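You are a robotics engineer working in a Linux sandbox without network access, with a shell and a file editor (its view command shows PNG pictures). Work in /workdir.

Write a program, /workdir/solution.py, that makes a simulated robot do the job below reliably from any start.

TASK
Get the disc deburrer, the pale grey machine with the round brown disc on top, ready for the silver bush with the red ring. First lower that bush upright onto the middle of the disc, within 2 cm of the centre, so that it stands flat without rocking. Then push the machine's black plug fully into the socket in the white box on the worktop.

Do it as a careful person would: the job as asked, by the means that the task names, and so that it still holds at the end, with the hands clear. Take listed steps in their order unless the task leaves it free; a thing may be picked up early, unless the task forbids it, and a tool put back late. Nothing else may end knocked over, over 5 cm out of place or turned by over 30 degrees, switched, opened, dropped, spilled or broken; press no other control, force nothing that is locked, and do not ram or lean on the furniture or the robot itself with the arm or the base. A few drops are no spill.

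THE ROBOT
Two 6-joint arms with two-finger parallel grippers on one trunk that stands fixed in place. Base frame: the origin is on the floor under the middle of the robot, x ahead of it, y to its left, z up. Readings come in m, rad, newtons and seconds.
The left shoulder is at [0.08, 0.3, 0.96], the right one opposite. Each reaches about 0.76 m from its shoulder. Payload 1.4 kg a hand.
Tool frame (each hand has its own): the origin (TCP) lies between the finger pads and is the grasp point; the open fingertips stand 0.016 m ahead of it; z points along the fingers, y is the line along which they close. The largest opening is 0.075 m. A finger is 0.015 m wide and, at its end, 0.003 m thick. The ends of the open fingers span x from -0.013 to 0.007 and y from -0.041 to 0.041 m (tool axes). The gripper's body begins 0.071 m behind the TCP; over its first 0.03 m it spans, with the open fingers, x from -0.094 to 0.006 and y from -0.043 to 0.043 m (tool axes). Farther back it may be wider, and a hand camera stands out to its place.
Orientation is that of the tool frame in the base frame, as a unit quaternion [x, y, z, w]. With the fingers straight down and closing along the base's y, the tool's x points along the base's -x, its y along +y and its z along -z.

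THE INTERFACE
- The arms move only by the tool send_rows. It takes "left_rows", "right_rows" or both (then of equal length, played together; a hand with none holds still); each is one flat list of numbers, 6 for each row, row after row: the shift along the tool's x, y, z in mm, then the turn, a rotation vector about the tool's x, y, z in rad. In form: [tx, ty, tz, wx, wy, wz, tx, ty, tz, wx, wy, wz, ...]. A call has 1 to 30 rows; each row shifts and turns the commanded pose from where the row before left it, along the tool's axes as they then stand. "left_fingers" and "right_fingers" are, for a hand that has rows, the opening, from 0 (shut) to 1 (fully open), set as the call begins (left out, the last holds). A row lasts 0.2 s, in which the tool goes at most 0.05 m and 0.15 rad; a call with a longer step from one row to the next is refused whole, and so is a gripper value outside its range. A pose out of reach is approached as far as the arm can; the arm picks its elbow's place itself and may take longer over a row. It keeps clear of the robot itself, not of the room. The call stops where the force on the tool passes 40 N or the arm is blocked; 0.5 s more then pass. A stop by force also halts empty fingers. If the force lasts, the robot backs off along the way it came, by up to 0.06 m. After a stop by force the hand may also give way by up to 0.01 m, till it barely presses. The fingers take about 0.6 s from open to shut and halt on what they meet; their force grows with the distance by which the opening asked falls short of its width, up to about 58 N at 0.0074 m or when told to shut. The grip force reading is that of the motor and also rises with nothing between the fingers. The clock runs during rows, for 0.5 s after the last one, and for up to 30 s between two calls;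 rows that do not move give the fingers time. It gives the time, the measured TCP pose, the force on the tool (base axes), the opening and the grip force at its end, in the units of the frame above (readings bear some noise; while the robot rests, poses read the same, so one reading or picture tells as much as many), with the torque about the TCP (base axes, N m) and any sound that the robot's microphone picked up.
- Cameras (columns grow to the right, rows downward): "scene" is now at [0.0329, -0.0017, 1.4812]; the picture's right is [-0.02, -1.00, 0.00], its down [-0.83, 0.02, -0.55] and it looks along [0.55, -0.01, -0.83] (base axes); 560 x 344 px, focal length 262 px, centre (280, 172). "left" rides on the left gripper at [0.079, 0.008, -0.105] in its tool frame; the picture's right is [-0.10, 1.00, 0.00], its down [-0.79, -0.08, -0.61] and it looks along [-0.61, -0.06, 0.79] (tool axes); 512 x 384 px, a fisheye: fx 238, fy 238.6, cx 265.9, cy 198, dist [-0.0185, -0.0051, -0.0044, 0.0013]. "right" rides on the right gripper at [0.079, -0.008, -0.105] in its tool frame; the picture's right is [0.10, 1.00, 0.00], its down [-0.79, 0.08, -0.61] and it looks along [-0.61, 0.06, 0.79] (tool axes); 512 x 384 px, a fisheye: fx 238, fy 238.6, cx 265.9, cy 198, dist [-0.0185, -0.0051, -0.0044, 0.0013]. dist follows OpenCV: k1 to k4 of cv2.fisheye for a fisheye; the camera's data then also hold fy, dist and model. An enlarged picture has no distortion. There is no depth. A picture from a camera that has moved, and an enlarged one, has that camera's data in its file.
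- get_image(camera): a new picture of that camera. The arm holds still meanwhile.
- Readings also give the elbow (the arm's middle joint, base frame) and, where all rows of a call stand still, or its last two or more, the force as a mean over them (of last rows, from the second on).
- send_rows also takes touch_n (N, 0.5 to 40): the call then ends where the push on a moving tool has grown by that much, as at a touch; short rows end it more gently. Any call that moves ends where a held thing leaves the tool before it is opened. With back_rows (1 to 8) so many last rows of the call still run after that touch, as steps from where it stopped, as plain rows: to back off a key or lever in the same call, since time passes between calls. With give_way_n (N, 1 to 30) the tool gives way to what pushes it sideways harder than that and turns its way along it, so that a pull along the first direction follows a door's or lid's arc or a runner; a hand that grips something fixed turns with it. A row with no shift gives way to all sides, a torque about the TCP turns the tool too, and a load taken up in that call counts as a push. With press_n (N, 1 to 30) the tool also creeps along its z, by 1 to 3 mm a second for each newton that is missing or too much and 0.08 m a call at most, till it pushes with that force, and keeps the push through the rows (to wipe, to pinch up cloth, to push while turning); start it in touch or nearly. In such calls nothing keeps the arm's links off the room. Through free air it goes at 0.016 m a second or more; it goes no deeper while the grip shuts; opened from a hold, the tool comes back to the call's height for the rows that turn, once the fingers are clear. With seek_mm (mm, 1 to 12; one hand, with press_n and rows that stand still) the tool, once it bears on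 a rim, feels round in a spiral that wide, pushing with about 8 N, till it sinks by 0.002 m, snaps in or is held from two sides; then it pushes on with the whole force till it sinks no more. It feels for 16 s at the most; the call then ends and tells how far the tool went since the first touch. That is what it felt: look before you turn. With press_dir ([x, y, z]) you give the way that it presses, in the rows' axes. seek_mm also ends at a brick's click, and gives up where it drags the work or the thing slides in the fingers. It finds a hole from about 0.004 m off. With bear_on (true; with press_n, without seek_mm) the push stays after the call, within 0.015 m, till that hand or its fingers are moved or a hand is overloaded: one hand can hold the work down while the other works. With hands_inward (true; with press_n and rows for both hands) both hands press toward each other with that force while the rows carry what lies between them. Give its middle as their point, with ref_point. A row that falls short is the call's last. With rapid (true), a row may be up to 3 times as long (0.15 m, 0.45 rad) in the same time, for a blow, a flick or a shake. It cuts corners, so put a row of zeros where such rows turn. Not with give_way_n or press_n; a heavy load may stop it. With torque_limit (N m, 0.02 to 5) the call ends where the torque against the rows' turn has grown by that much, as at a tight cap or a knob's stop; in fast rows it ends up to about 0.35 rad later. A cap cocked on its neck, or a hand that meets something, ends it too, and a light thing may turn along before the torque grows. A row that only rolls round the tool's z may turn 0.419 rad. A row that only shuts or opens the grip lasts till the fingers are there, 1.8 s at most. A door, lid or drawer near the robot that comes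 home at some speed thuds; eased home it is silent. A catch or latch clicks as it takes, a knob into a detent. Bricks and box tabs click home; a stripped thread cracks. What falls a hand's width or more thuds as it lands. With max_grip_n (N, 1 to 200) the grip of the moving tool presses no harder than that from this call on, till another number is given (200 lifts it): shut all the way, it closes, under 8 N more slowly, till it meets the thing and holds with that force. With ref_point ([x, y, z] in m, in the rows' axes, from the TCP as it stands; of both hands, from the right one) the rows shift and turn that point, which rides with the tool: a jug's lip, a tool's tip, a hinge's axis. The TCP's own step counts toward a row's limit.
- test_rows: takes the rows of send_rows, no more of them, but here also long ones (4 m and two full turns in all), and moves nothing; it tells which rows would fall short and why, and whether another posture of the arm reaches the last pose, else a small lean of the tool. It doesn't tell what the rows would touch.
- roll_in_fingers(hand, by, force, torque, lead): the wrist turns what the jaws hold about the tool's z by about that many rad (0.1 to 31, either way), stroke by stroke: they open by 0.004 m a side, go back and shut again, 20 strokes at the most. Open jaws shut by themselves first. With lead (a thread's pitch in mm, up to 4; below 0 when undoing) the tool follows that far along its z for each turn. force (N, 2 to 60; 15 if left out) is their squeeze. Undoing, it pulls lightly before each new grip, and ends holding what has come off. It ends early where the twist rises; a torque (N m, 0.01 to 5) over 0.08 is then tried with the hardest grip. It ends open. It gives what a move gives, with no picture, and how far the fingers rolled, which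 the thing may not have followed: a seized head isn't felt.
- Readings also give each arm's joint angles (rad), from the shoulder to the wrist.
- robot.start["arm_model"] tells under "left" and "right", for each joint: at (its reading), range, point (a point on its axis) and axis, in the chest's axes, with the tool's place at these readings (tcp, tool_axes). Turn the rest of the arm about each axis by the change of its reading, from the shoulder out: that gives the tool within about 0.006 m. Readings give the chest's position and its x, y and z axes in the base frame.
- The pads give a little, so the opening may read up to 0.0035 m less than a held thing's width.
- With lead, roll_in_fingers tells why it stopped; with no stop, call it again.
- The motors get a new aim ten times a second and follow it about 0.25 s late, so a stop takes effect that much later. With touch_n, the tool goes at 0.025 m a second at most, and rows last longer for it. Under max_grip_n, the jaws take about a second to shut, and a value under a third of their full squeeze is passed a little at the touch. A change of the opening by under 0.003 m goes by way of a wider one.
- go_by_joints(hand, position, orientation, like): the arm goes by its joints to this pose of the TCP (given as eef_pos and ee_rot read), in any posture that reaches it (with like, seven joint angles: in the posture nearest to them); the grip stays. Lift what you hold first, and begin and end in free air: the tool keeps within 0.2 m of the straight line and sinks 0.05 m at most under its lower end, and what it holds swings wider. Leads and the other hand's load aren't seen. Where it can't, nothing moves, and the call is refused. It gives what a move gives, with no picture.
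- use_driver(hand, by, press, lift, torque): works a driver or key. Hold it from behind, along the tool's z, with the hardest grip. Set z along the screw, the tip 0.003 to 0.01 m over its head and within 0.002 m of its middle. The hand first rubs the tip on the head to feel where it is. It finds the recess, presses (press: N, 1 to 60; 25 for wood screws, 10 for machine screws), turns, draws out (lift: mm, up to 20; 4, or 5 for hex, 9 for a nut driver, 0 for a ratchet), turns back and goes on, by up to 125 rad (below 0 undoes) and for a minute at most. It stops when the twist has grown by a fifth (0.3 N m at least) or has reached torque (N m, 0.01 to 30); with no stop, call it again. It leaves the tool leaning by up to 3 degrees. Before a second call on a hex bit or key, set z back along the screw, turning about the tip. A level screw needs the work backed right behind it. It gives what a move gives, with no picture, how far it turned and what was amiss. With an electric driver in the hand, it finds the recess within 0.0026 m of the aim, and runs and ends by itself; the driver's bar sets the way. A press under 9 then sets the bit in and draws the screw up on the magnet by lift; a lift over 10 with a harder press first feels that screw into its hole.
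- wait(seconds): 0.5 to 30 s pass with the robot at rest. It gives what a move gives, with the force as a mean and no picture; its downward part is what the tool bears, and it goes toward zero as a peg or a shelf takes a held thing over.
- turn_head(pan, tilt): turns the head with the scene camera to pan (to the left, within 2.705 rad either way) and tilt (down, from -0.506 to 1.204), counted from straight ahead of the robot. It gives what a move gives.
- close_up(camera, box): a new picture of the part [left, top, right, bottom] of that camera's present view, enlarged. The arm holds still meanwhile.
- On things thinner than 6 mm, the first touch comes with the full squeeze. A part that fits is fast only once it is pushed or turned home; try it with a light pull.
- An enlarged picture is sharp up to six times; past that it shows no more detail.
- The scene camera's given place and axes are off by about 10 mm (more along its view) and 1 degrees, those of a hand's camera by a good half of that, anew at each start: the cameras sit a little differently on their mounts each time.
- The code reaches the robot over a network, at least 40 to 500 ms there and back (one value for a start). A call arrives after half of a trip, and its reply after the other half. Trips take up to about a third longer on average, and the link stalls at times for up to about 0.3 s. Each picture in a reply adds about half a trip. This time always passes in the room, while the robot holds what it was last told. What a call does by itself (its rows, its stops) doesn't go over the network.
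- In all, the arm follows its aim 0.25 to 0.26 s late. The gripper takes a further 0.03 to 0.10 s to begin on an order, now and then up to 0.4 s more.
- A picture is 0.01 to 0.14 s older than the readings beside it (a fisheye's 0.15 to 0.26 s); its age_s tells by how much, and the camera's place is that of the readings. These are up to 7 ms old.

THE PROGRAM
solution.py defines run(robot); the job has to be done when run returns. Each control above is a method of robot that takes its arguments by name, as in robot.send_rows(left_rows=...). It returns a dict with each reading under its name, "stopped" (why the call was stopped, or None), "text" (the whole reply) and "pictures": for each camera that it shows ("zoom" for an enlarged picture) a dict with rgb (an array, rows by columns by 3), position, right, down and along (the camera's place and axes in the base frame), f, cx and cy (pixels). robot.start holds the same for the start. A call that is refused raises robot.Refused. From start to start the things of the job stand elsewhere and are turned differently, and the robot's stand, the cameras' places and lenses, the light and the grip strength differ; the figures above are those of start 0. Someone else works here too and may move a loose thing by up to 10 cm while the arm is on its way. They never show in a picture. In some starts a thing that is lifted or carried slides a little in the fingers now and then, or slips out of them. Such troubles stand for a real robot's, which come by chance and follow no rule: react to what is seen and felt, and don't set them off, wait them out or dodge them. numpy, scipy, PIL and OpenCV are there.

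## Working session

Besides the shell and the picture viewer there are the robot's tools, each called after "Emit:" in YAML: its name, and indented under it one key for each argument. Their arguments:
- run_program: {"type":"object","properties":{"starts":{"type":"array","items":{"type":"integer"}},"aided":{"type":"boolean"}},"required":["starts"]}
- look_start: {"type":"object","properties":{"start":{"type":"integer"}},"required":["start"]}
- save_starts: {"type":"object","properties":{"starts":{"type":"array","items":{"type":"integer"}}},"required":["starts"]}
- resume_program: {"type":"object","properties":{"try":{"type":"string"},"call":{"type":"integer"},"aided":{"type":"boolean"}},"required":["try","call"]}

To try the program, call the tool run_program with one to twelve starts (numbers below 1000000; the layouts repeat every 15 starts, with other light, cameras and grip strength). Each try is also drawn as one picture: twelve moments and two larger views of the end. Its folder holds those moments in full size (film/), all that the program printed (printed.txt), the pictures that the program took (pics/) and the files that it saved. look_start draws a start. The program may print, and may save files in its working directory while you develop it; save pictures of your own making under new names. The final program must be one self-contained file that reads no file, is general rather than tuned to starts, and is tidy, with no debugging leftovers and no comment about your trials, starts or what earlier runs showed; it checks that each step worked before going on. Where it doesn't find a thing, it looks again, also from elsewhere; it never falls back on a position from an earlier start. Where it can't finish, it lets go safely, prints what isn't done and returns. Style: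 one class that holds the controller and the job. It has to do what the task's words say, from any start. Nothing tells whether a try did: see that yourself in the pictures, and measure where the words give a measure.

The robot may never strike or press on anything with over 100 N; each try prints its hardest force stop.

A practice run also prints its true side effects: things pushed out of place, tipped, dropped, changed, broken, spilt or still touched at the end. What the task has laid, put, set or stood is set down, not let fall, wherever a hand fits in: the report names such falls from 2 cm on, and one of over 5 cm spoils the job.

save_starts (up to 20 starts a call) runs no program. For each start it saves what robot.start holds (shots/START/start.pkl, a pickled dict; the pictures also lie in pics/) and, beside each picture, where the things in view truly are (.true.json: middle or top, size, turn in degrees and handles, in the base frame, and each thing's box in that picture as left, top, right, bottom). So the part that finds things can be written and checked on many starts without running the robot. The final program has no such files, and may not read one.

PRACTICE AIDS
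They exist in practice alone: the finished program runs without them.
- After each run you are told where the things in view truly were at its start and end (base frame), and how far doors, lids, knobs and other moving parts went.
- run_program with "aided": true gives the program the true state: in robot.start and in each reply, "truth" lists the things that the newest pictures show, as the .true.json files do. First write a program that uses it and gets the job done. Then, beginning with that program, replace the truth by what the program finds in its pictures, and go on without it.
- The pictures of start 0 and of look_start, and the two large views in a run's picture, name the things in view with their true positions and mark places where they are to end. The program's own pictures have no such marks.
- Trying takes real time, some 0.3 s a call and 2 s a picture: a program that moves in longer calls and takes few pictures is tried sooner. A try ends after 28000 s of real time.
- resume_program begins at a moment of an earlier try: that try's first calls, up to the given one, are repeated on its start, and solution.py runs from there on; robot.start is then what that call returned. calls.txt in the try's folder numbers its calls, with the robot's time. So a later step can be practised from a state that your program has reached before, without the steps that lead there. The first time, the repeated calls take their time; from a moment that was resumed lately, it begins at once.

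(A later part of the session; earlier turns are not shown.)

Emit:
run_program:
  starts: [7,44,8]
  aided: true

```text
start 7: the program ran to its end; ended at 59 s after 44 calls; force stops 0; side effects: none; picture: runs/013_start7/film.png
truly, at the start (base frame, m): red-ringed short bush middle [0.556, 0.136, 0.899], turned 160.0 degrees; abrasive disc middle [0.597, 0.0, 0.961], turned to 0.0 degrees (shut 0.0, open 360.0); disc deburrer plug middle [0.629, -0.163, 0.891], turned 12.0 degrees; socket middle [0.557, -0.147, 0.898], turned 90.0 degrees; reject bin middle [0.64, 0.26, 0.915], turned 90.0 degrees; suction head middle [0.595, -0.53, 0.89], turned 90.0 degrees; vent button middle [0.595, -0.53, 0.922], slid to -0.0 (shut 0.0, open 0.003); machined bush middle [0.8, -0.142, 0.902], turned 90.0 degrees; finished part carrier middle [0.8, -0.11, 0.876], turned 90.0 degrees
truly, at the end (base frame, m): red-ringed short bush middle [0.556, 0.136, 0.899], turned 160.0 degrees; abrasive disc middle [0.597, 0.0, 0.961], turned to 0.0 degrees (shut 0.0, open 360.0); disc deburrer plug middle [0.564, -0.139, 0.928], turned 27.0 degrees; socket middle [0.557, -0.147, 0.898], turned 90.0 degrees; disc deburrer cord middle [0.618, -0.141, 0.902]; reject bin middle [0.64, 0.26, 0.915], turned 90.0 degrees; machined bush middle [0.8, -0.142, 0.902], turned 90.0 degrees; finished part carrier middle [0.8, -0.11, 0.876], turned 90.0 degrees; machined bush middle [0.868, -0.142, 0.902], turned 90.0 degrees; machined bush middle [0.868, -0.077, 0.902], turned 90.0 degrees; parts scale middle [0.87, 0.09, 0.879], turned 90.0 degrees
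truly, parts that move: abrasive disc turns from 0 (shut) to 360 (open) degrees: 0 at the start, 0 to 0 on the way, 0 at the end; vent button slides from 0 (shut) to 3 (open) mm: -0 at the start, -0 to -0 on the way, -0 at the end
  1.2 plug 0.86 [ 71.1 -15.5 -17.9] yaw 13 tilt 5 TRUE [ 72. -16. -18.] yaw 12.0 tilt 4
 14.5 plug 0.84 [ 70.8 -16.6 -17.7] yaw 13 tilt 4 TRUE [ 72. -16. -18.] yaw 12.0 tilt 4
 19.1 plug 0.88 [ 70.9 -16.9 -18. ] yaw -165 tilt 5 TRUE [ 72. -16. -18.] yaw 12.0 tilt 4
 28.1 TRUE [ 71. -18. -19.] yaw 11.0 tilt 25
 32.7 width 0.0462 TRUE [ 69. -14. -19.] yaw 5.0 tilt 20
 35.8 lift 0.0462 TRUE [55. -8. 19.] yaw 6.0 tilt 21
 38.4 over 10 [  8.   15.3 -10.2   2.5  -0.3   2.1] [7.9, 2.7, -2.4] TRUE [ 8. 19. 29.] yaw 8.0 tilt 25
 41.5 over 40 [ 1.9  1.6 -8.  -0.2  0.4 -0.3] [0.3, 0.2, -2.8] TRUE [ 0.  4. 31.] yaw 36.0 tilt 23
 44.7 over 70 [  0.8 -10.9  -0.9  -2.    0.   -1.7] [-4.7, -0.6, -2.4] TRUE [ -2. -10.  38.] yaw 65.0 tilt 22
 49.4 down TRUE [ 0.  0. 20.] yaw 63.0 tilt 15
 51.5 open TRUE [ 6. 14. 21.] yaw 29.0 tilt 7
 58.1 plug 0.48 [ 5.4  0.4 19.9] yaw 18 tilt 3 TRUE [ 7.  8. 19.] yaw 27.0 tilt 17

start 44: the program ran to its end; ended at 47 s after 41 calls; force stops 0; side effects: none; picture: runs/013_start44/film.png
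truly, at the start (base frame, m): red-ringed short bush middle [0.5, 0.163, 0.899], turned 71.0 degrees; abrasive disc middle [0.547, 0.0, 0.961], turned to 0.0 degrees (shut 0.0, open 360.0); disc deburrer plug middle [0.594, -0.179, 0.891], turned -77.0 degrees; socket middle [0.507, -0.147, 0.898], turned 90.0 degrees; disc deburrer cord middle [0.583, -0.143, 0.89]; suction head middle [0.545, -0.53, 0.89], turned 90.0 degrees; vent button middle [0.545, -0.53, 0.922], slid to -0.0 (shut 0.0, open 0.003); reject bin middle [0.59, 0.26, 0.915], turned 90.0 degrees; machined bush middle [0.75, -0.142, 0.902], turned 90.0 degrees; finished part carrier middle [0.75, -0.11, 0.876], turned 90.0 degrees; square cover plate middle [0.826, -0.31, 0.871], turned 86.0 degrees; square cover plate middle [0.828, -0.415, 0.871], turned 91.0 degrees; black nest plate middle [0.449, -0.737, 0.8], turned 90.0 degrees; machined bush middle [0.818, -0.142, 0.902], turned 90.0 degrees
truly, at the end (base frame, m): red-ringed short bush middle [0.5, 0.163, 0.899], turned 71.0 degrees; abrasive disc middle [0.547, 0.0, 0.961], turned to 0.0 degrees (shut 0.0, open 360.0); disc deburrer plug middle [0.521, -0.164, 0.93], turned 172.0 degrees; socket middle [0.507, -0.147, 0.898], turned 90.0 degrees; disc deburrer cord middle [0.564, -0.115, 0.907]; machined bush middle [0.75, -0.142, 0.902], turned 90.0 degrees; finished part carrier middle [0.75, -0.11, 0.876], turned 90.0 degrees; reject bin middle [0.59, 0.26, 0.915], turned 90.0 degrees; machined bush middle [0.818, -0.142, 0.902], turned 90.0 degrees; machined bush middle [0.818, -0.077, 0.902], turned 90.0 degrees; square cover plate middle [0.826, -0.31, 0.871], turned 86.0 degrees; suction head middle [0.545, -0.53, 0.89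], turned 90.0 degrees; parts scale middle [0.82, 0.09, 0.879], turned 90.0 degrees; square cover plate middle [0.828, -0.415, 0.871], turned 91.0 degrees
truly, parts that move: abrasive disc turns from 0 (shut) to 360 (open) degrees: 0 at the start, 0 to 0 on the way, 0 at the end; vent button slides from 0 (shut) to 3 (open) mm: -0 at the start, -0 to -0 on the way, -0 at the end
  1.3 plug 0.81 [ 85.4 -34.4 -17.7] yaw -78 tilt 7 TRUE [ 87. -32. -18.] yaw -77.0 tilt 7
 12.2 plug 0.68 [ 83.7 -34.8 -17.1] yaw -78 tilt 3 TRUE [ 87. -32. -18.] yaw -77.0 tilt 7
 17.5 plug 0.50 [ 84.2 -41.5 -17.3] yaw -176 tilt 2 TRUE [ 87. -32. -18.] yaw -77.0 tilt 7
 25.3 TRUE [ 87. -41. -18.] yaw -120.0 tilt 6
 28.5 width 0.0536 TRUE [ 86. -41. -18.] yaw -119.0 tilt 6
 31.8 lift 0.0533 TRUE [ 76. -42.  14.] yaw -121.0 tilt 6
 34.6 over 0 [ 8.9 -8.6 -9.5 -1.2 -0.9 -2.1] [1.2, -1.0, -3.4] TRUE [ 30. -12.  35.] yaw -126.0 tilt 58
 39.4 down TRUE [22. -3. 30.] yaw -111.0 tilt 77
 41.2 open TRUE [ 16. -14.  21.] yaw 173.0 tilt 18
 47.2 plug 0.56 [ 11.9 -12.4  20.7] yaw 15 tilt 4 TRUE [ 14. -17.  21.] yaw 172.0 tilt 17

start 8: the program ran to its end; ended at 50 s after 37 calls; force stops 0; side effects: none; picture: runs/013_start8/film.png
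truly, at the start (base frame, m): red-ringed short bush middle [0.485, 0.13, 0.899], turned 33.0 degrees; abrasive disc middle [0.547, 0.0, 0.961], turned to 0.0 degrees (shut 0.0, open 360.0); disc deburrer plug middle [0.592, -0.152, 0.892], turned -133.0 degrees; socket middle [0.507, -0.147, 0.898], turned 90.0 degrees; disc deburrer cord middle [0.59, -0.129, 0.891]; suction head middle [0.545, -0.53, 0.89], turned 90.0 degrees; vent button middle [0.545, -0.53, 0.922], slid to -0.0 (shut 0.0, open 0.003); reject bin middle [0.59, 0.26, 0.915], turned 90.0 degrees; machined bush middle [0.75, -0.142, 0.902], turned 90.0 degrees; finished part carrier middle [0.75, -0.11, 0.876], turned 90.0 degrees; square cover plate middle [0.826, -0.31, 0.871], turned 86.0 degrees; square cover plate middle [0.828, -0.415, 0.871], turned 91.0 degrees; machined bush middle [0.818, -0.142, 0.902], turned 90.0 degrees
truly, at the end (base frame, m): red-ringed short bush middle [0.485, 0.13, 0.899], turned 33.0 degrees; abrasive disc middle [0.547, 0.0, 0.961], turned to 0.0 degrees (shut 0.0, open 360.0); disc deburrer plug middle [0.519, -0.162, 0.929], turned -164.0 degrees; socket middle [0.507, -0.147, 0.898], turned 90.0 degrees; disc deburrer cord middle [0.562, -0.126, 0.903]; machined bush middle [0.75, -0.142, 0.902], turned 90.0 degrees; reject bin middle [0.59, 0.26, 0.915], turned 90.0 degrees; finished part carrier middle [0.75, -0.11, 0.876], turned 90.0 degrees; machined bush middle [0.818, -0.142, 0.902], turned 90.0 degrees; machined bush middle [0.818, -0.077, 0.902], turned 90.0 degrees; square cover plate middle [0.826, -0.31, 0.871], turned 86.0 degrees; vent button middle [0.545, -0.53, 0.922], slid to -0.0 (shut 0.0, open 0.003); suction head middle [0.545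, -0.53, 0.89], turned 90.0 degrees; parts scale middle [0.82, 0.09, 0.879], turned 90.0 degrees; square cover plate middle [0.828, -0.415, 0.871], turned 91.0 degrees
truly, parts that move: abrasive disc turns from 0 (shut) to 360 (open) degrees: 0 at the start, 0 to 0 on the way, 0 at the end; vent button slides from 0 (shut) to 3 (open) mm: -0 at the start, -0 to -0 on the way, -0 at the end; parts scale tare button slides from 0 (shut) to 2 (open) mm: -0 at the start, -0 to -0 on the way, -0 at the end
  1.3 plug 0.73 [ 87.1  -4.4 -18.1] yaw -133 tilt 3 TRUE [ 85.  -5. -17.] yaw -133.0 tilt 5
 15.3 plug 0.80 [ 87.   -4.5 -17.7] yaw 47 tilt 3 TRUE [ 85.  -5. -17.] yaw -133.0 tilt 5
 18.7 plug 0.77 [ 87.   -4.4 -17.7] yaw -133 tilt 3 TRUE [ 85.  -5. -17.] yaw -133.0 tilt 5
 23.0 TRUE [ 85.  -5. -17.] yaw -133.0 tilt 5
 26.9 width 0.0528 TRUE [ 86.  -6. -17.] yaw -133.0 tilt 5
 30.3 lift 0.0528 TRUE [65. -6. 15.] yaw -133.0 tilt 8
 33.3 over 0 [ 11.1  -1.7 -14.3   0.1   0.   -0.8] [11.0, 2.1, -3.8] TRUE [13. -3. 27.] yaw -134.0 tilt 3
 36.3 over -25 [  3.7   4.9 -10.9   1.5  -0.3   0.3] [-0.9, -2.3, -5.9] TRUE [ 6.  4. 31.] yaw -158.0 tilt 3
 40.7 down TRUE [ 4. -2. 22.] yaw -158.0 tilt 4
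 43.2 SEND right False None ["right hand out of reach, approached as far as the arm can: row 1 (row 1: the arm can't take that pose from this posture; short by 0.0 m and 0.07 rad)"]
 43.2 open TRUE [ 11. -10.  20.] yaw -165.0 tilt 26
 49.5 plug 0.48 [19.8 27.3 22. ] yaw 92 tilt 3 TRUE [ 12. -15.  20.] yaw -164.0 tilt 25
```

```bash
cd /workdir/dev; python3 show.py 320 '013_start7@4,5,6,7,8,9,10,11,12,13,14,15' '013_start8@6,7,8,9'; cat ../runs/013_start7/lines.txt | grep -v TRUE
```

```text
  9.0 lens [ 6.1  1.7 -4.4]
 11.9 bearings right True 0.75 1.00 [-11.7  -2.8   2.5  -0.6   1.6   0.7]
 14.5 bearings right True 0.89 1.00 [-0.7  2.2 -0.4  0.   0.4  0. ]
 19.1 settle right True 2 [ 0.9  0.6  1.6  0.  -0.3  0. ] lead [ 1.1 -2.6 -7.5  0.   0.7  0.2]
 19.1 bearings right True 0.86 1.00 [ 0.4  0.2 -0.2  0.   0.   0. ]
 28.1 settle right False 6 [ 0.9  0.2 -1.6 -0.2 -0.3 -0.2] lead [-6.3  1.7 -3.4  0.1  1.3  0.4]
 28.1 bearings right True 0.77 1.00 [ 0.2 -3.7 -0.7 -0.  -0.  -0.1]
 32.7 bearings right True 0.77 1.00 [-0.2 -0.4  0.  -0.  -0.  -0. ]
 35.8 bearings right True 0.87 1.00 [ 0.4  2.1 -1.1  0.2  0.1  0.1]
 38.4 bearings right True 0.80 1.00 [-0.5  2.9  0.4  0.  -0.   0.4]
 41.5 bearings right True 0.76 1.00 [ 0.6 -1.4  0.1 -0.1  0.1 -0.3]
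 44.7 bearings right True 0.79 1.00 [ 1.  -3.7  0.7 -0.3  0.1 -0.3]
 49.4 settle right False 3 [ 2.3  1.7  2.5  0.3 -0.9  0.4] lead [ -9.2  15.7 -10.6   1.8   2.    2.1]
 49.4 bearings right True 0.66 1.00 [ 0.8 -1.2  0.1  0.1 -0.   0.1]
 51.5 bearings right True 0.79 1.00 [-0.1  0.4  0.2  0.   0.   0.1]
 58.1 bearings right True 0.63 1.00 [-1.5  3.  -0.1  0.2  0.1  0.2]
```

View /workdir/dev/t.png

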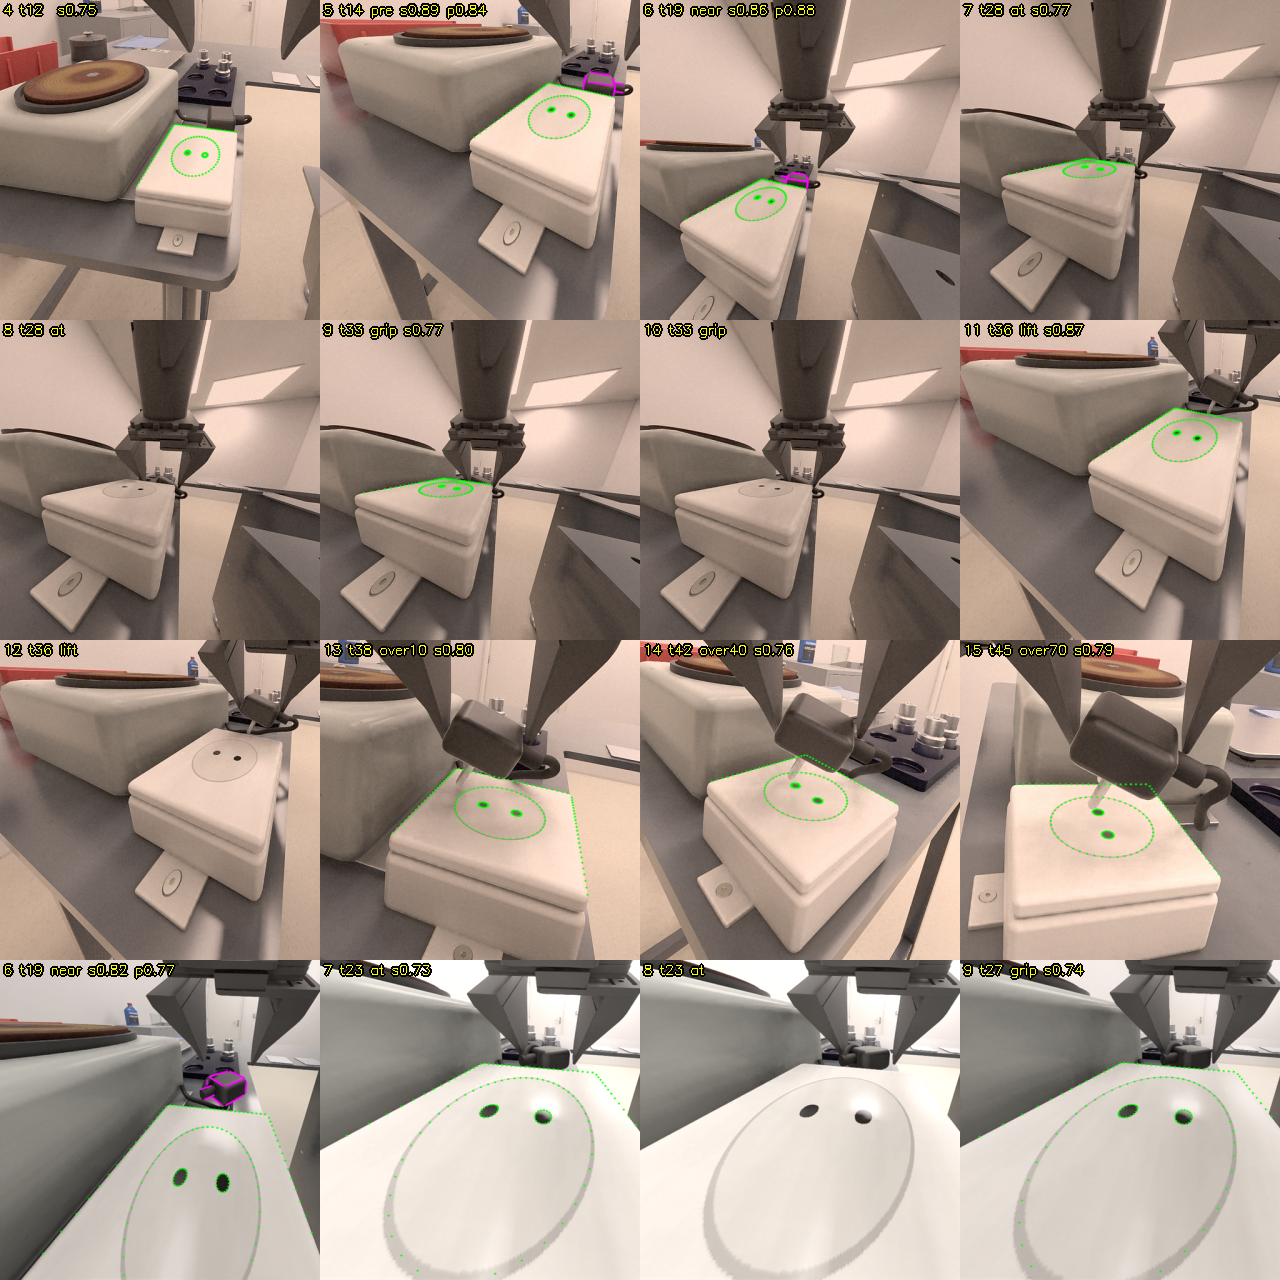

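```bash
cd /workdir/dev; python3 show.py 320 '013_start44@5,6,8,12,13,15,17,18' '013_start8@12,13,14,16,18,19' '013_start7@19,20'
```

```text
(no output)
```

View /workdir/dev/t.png

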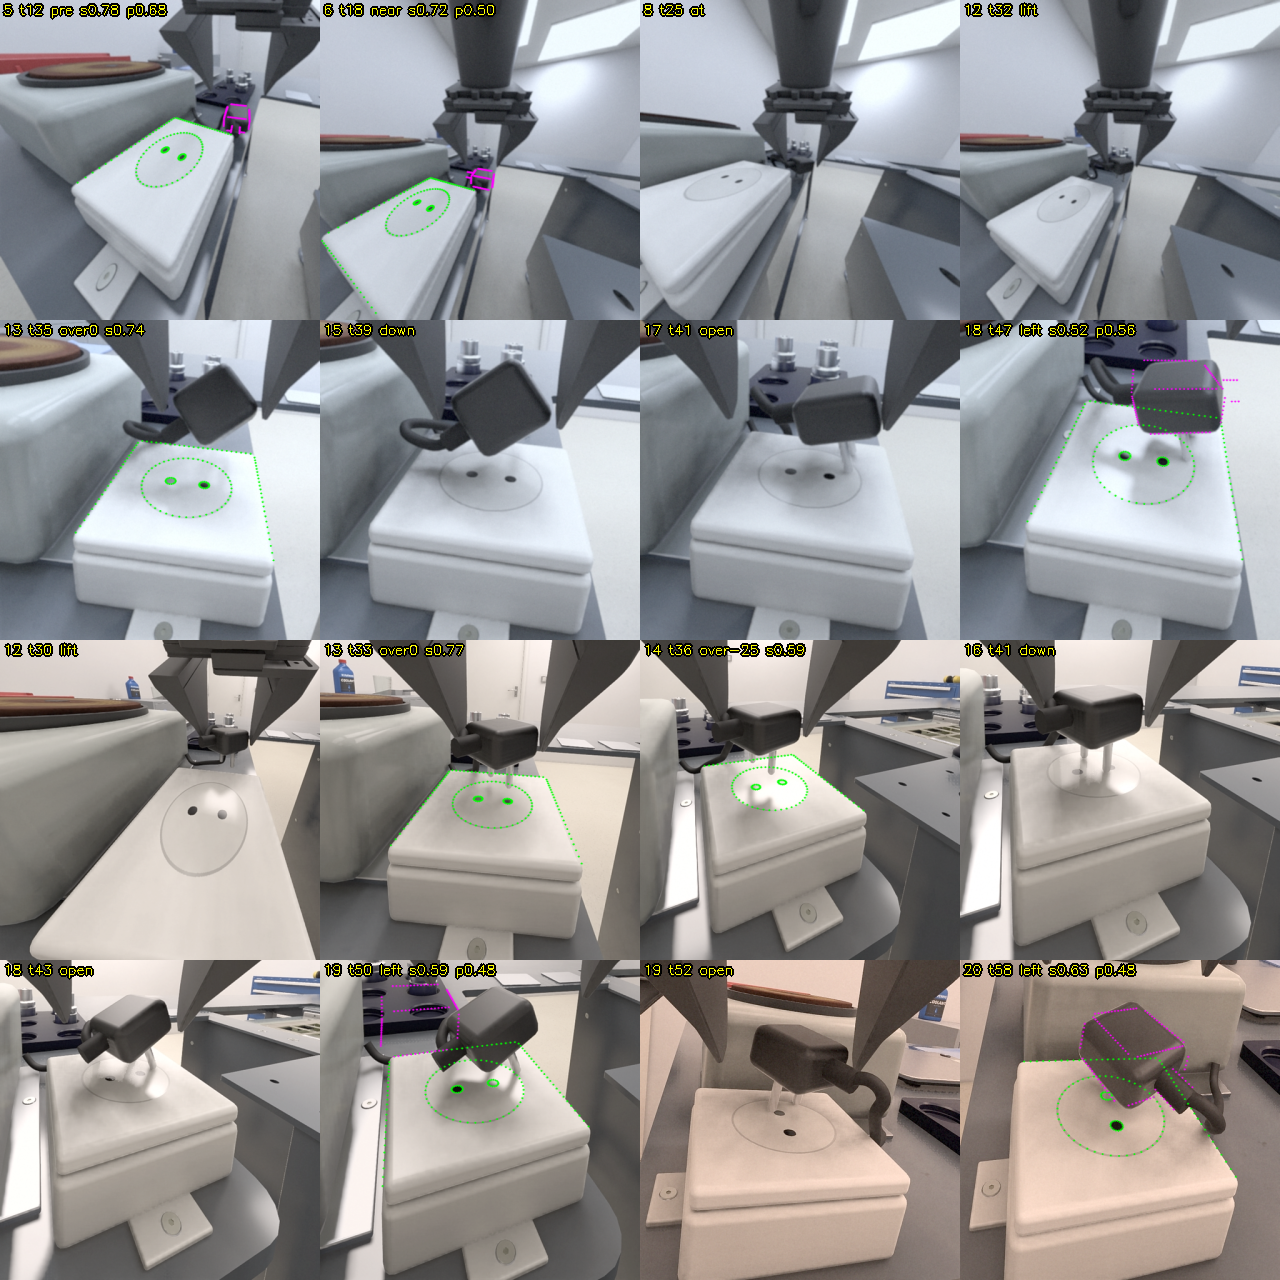

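```bash
cd /workdir/dev; ls; cat mk.sh; cat p1.py
```

```text
all.png
base.py
data.py
devtail.py
dv.py
exp1.py
geo.py
ident.py
kin.py
mk.sh
ov.py
p1.py
p2.py
p3.py
p4.py
plugs.pkl
reach.py
show.py
t.png
t2.png
t_all.py
t_bush.py
t_col.py
t_mach.py
t_plug.py
t_plug2.py
t_reach.py
t_sock.py
t_sock2.py
t_tip.py
tile.py
vis.py
z0.png
#!/bin/bash
# usage: mk.sh < "def main(job)" : dev build
cd /workdir/dev; cat p1.py p2.py p3.py p4.py $(ls p5.py p6.py 2>/dev/null) devtail.py - > /workdir/solution.py; python3 -m py_compile /workdir/solution.py
"""Stand the red-ringed bush on the deburrer's disc, then push the deburrer's plug into its socket."""
import itertools

import cv2
import numpy as np
from numpy.linalg import inv, norm
from scipy.spatial.transform import Rotation

X, Y, Z = np.eye(3)
DARK, BRIGHT, EITHER, LINE, RED = 1, -1, 0, 2, 3    # what an outline's inside is like; LINE is a thin dark line
NOTHING = dict(pose=None, score=0.0, shown=0.0)


# ---------------------------------------------------------------- geometry (poses are 4 x 4; all of it broadcasts)

def unit(v):
    return v / (norm(v, axis=-1, keepdims=True) + 1e-12)


def turn(vector):
    return Rotation.from_rotvec(np.reshape(vector, (-1, 3))).as_matrix().reshape(np.shape(vector)[:-1] + (3, 3))


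def about(axis, degrees):
    return turn(np.multiply.outer(np.radians(degrees), axis))


def pose(place, R=np.eye(3)):
    P = np.zeros(np.broadcast_shapes(np.shape(place)[:-1], R.shape[:-2]) + (4, 4))
    P[..., :3, :3], P[..., :3, 3], P[..., 3, 3] = R, place, 1
    return P


def at(P):
    return P[..., :3, 3]


def axes(P):
    return P[..., :3, :3]


def apply(P, points):
    return points @ axes(P).swapaxes(-1, -2) + (at(P) if np.ndim(points) == 1 else at(P)[..., None, :])


def moved(P, shift, angle=np.zeros(3)):
    """P shifted, and turned about its own origin, both in base axes."""
    return pose(at(P) + shift, turn(angle) @ axes(P))


def twist(A, B):
    """The shift and the turn that take pose A to pose B."""
    R = axes(B) @ axes(A).swapaxes(-1, -2)
    angle = Rotation.from_matrix(R.reshape(-1, 3, 3)).as_rotvec().reshape(R.shape[:-1])
    return np.concatenate([at(B) - at(A), angle], -1)


def grid(*ranges):
    return np.stack(np.meshgrid(*ranges, indexing="ij"), -1).reshape(-1, len(ranges))


def shades(box, eye, points):
    """Whether a box (pose, half sizes) lies between the eye and the points."""
    eye, points = apply(inv(box[0]), eye[..., None, :]), apply(inv(box[0]), points)
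    a, b = [(side * np.array(box[1]) - eye) / (points - eye + 1e-12) for side in (-1, 1)]
    near, far = np.minimum(a, b).max(-1), np.maximum(a, b).min(-1)
    return (near < far) & (near < 1) & (far > 0)


def distance(box, points):
    """Signed distance of points from a box."""
    d = np.abs(apply(inv(box[0]), points)) - box[1]
    return norm(np.maximum(d, 0), axis=-1) + np.minimum(d.max(-1), 0)


def spread(shift, degrees):
    """Standard deviations of a pose."""
    return np.r_[np.broadcast_to(shift, 3), np.radians(np.broadcast_to(degrees, 3))]


# ---------------------------------------------------------------- pictures

def camera(picture):
    rgb = cv2.GaussianBlur(picture["rgb"].astype(np.float32), (0, 0), 0.9)
    R = Rotation.from_matrix(np.array([picture[k] for k in ("right", "down", "along")]).T).as_matrix()
    return dict(pose=pose(picture["position"], R), f=picture["f"], centre=np.array([picture["cx"], picture["cy"]]),
                size=np.array(rgb.shape[1::-1]), rgb=rgb, grey=rgb.mean(2) + 12, screens=[],
                red=(rgb[..., 0] - rgb[..., 1:].max(2)) / (rgb[..., 0] + 25))


def project(cam, points):
    d = (points - at(cam["pose"])) @ axes(cam["pose"])
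    return cam["centre"] + cam["f"] * d[..., :2] / np.maximum(d[..., 2:], 1e-3)


def ray(cam, uv):
    d = (uv - cam["centre"]) / cam["f"]
    return unit(np.concatenate([d, np.ones_like(d[..., :1])], -1)) @ axes(cam["pose"]).T


def on_level(cam, uv, z):
    d = ray(cam, uv)
    return at(cam["pose"]) + d * (z - cam["pose"][2, 3]) / d[..., 2:]


def scale(cam, point):
    """Pixels to the metre at a point."""
    return cam["f"] / np.maximum((point - at(cam["pose"])) @ cam["pose"][:3, 2], 1e-3)


def within(cam, uv, margin=3):
    return ((uv > margin) & (uv < cam["size"] - 1 - margin)).all(-1)


def sample(image, uv):
    spots = np.resize(uv.astype(np.float32), (uv.size // 1024 + 1, 512, 2))
    values = cv2.remap(image, spots, None, cv2.INTER_LINEAR, borderMode=cv2.BORDER_REPLICATE)
    return values.reshape((-1,) + image.shape[2:])[:uv.size // 2].reshape(uv.shape[:-1] + image.shape[2:])


# ---------------------------------------------------------------- outlines
# An outline has one row for each point: place, tangent, outward direction, kind and weight, in the thing's frame.

def outline(points, tangent, outward, kind, weight=1.0):
    parts = [np.broadcast_to(v, points.shape) for v in (points, tangent, outward)]
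    return np.concatenate(parts + [np.broadcast_to(v, points.shape[:-1])[..., None] for v in (kind, weight)], -1)


def joined(*parts):
    lead = np.broadcast_shapes(*[p.shape[:-2] for p in parts])
    return np.concatenate([np.broadcast_to(p, lead + p.shape[-2:]) for p in parts], -2)


def circle(centre, radius, n, kind, axis=Z):
    out = about(axis, np.arange(n) * 360 / n) @ X
    return outline(centre + radius * out, np.cross(axis, out), out, kind)


def rod(eye, start, end, radius, n, kind):
    """The two flanks of a cylinder."""
    along = unit(end - start)
    side = unit(np.cross(along, start - eye))[..., None, :]
    return joined(*[outline(np.linspace(start, end, n) + radius * out, along, out, kind) for out in (side, -side)])


def block(eye, centre, half, radius, n, kind):
    """The silhouette of a box with rounded edges."""
    inner, parts = np.array(half) - radius, []
    for k, sa, sb in itertools.product(range(3), (1, -1), (1, -1)):
        e, a, b = np.roll(np.eye(3), -k, 0) * [[1], [sa], [sb]]
        middle, count = centre + inner * (a + b), max(2, round(n * inner[k] / inner.max()))
        flanks = rod(eye, middle - inner * e, middle + inner * e, radius, count, kind)
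        flanks = np.where((flanks[..., :1, 6:9] @ (a + b) > 0)[..., None], flanks[..., :count, :], flanks[..., count:, :])
        flanks[..., 10] = (flanks[..., 6:9] @ a >= 0) & (flanks[..., 6:9] @ b >= 0)
        parts.append(flanks)
    return joined(*parts)


def seen_as(cam, shape, P):
    """A thing's outline at pose P: points, pixels, pixel normals, their change with a shift, kinds and weights."""
    eye = at(cam["pose"])
    rows = shape(apply(inv(P), eye))
    points, R = apply(P, rows[..., :3]), axes(P).swapaxes(-1, -2)
    plane = np.cross(rows[..., 3:6] @ R, points - eye)
    plane *= np.sign((plane * (rows[..., 6:9] @ R)).sum(-1, keepdims=True) + 1e-15)
    normal = plane @ cam["pose"][:3, :2]
    gain = plane / (norm(normal, axis=-1, keepdims=True) + 1e-12) * scale(cam, points)[..., None]
    uv = project(cam, points)
    shown = within(cam, uv)
    for box in cam["screens"]:
        shown &= ~shades(box, eye, points)
    return points, uv, unit(normal), gain, rows[..., 9], rows[..., 10] * shown, rows[..., 10]


def nearest_edges(cam, uv, normal, kind, reach, width, weak=0.015):
    """For each point, the way along its normal to the best edge of its kind, and that edge's strength (0 to 1)."""
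    s = np.arange(-2 * (reach + width + 1), 2 * (reach + width + 1) + 1) / 2
    spots = uv[:, None] + s[:, None] * normal[:, None]
    side = 1.5 * normal[:, None, ::-1] * (1, -1)
    grey, red = [sum(sample(cam[key], spots + k * side) for k in (-1, 0, 1)) / 3 for key in ("grey", "red")]
    level = np.where(kind[:, None] == RED, -red, grey / grey.mean(1, keepdims=True))
    slope = np.roll(level, -2, 1) - np.roll(level, 2, 1)
    left, right = np.roll(level, 2 * width, 1), np.roll(level, -2 * width, 1)
    dip = 1.5 * (np.minimum(left, right) - level)
    r = np.select([kind[:, None] == LINE, kind[:, None] == EITHER], [dip, np.abs(slope)], np.sign(kind)[:, None] * slope)
    before, after = np.roll(r, 1, 1), np.roll(r, -1, 1)
    peak = (r >= before) & (r > after) & (r > weak) & (np.abs(s) <= reach)
    merit = peak * r / (np.abs(r) + 4 * weak) * np.exp(-(s / reach) ** 2)
    best = np.arange(len(uv)), merit.argmax(1)
    a, b, c = before[best], r[best], after[best]
    way = s[best[1]] + np.clip(0.25 * (a - c) / np.minimum(a - 2 * b + c, -1e-9), -0.25, 0.25)
    return way, peak[best] * b / (np.abs(b) + 2 * weak)


def fit(cam, shape, P, sigma, reach=0.005, prior=None):
    """Draw an outline onto the picture's edges, from pose P on, held to the prior pose by the deviations sigma."""
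    prior, hold = P if prior is None else prior, np.diag(sigma ** -2.0)
    pixels = scale(cam, at(P))
    for span in np.ceil(np.geomspace(max(2, reach * pixels), 2, 7)).astype(int):
        points, uv, normal, gain, kind, weight, whole = seen_as(cam, shape, P)
        use = weight > 0
        if use.sum() < 8:
            return NOTHING
        way, strength = nearest_edges(cam, uv[use], normal[use], kind[use], span, max(2, round(0.0007 * pixels)))
        J = np.hstack([gain[use], np.cross(points[use] - at(P), gain[use])])
        x = np.zeros(6)
        for width in np.geomspace(span, max(0.8, span / 5), 6):
            w = weight[use] * strength / (1 + ((way - J @ x) / width) ** 2) ** 2 / max(1, span / 3) ** 2 / 2
            info = J.T @ (w[:, None] * J)
            x = np.linalg.solve(info + hold, J.T @ (w * way) + hold @ twist(P, prior))
        P = moved(P, x[:3], x[3:])
    met = strength * np.exp(-((way - J @ x) / max(1.5, 0.0005 * pixels)) ** 2)
    return dict(pose=P, score=np.average(met, weights=weight[use]), shown=weight.sum() / whole.sum(), info=info)


def merit(found):
    return found["score"] * found["shown"] ** 0.3


def likeliest(cam, shape, poses, count, blur=0.0009):
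    """Of many poses, some unlike ones whose outlines run best along the picture's edges."""
    pixels = np.median(scale(cam, at(poses)))
    soft = cv2.GaussianBlur(np.log(cam["grey"]), (0, 0), blur * pixels)
    slopes = np.dstack(np.gradient(soft)[::-1]) * blur * pixels
    scores = []
    for part in np.array_split(poses, len(poses) // 2000 + 1):
        _, uv, normal, _, kind, weight, whole = seen_as(cam, shape, part)
        slope = sample(slopes, uv)
        size = norm(slope, axis=-1)
        cosine = (slope * normal).sum(-1) / (size + 1e-9)
        met = np.where((np.abs(kind) == 1) & (kind * cosine < 0), 0, cosine ** 8) * size / (size + 0.04)
        scores.append((met * weight + 0.2 * (whole - weight)).sum(-1) / whole.sum(-1))
    left, chosen = poses[np.argsort(-np.concatenate(scores))[:2000]], []
    while len(left) and len(chosen) < count:
        chosen.append(left[0])
        left = left[norm(twist(left[0], left) / spread(0.006, 18), axis=1) > 1]
    return chosen
```

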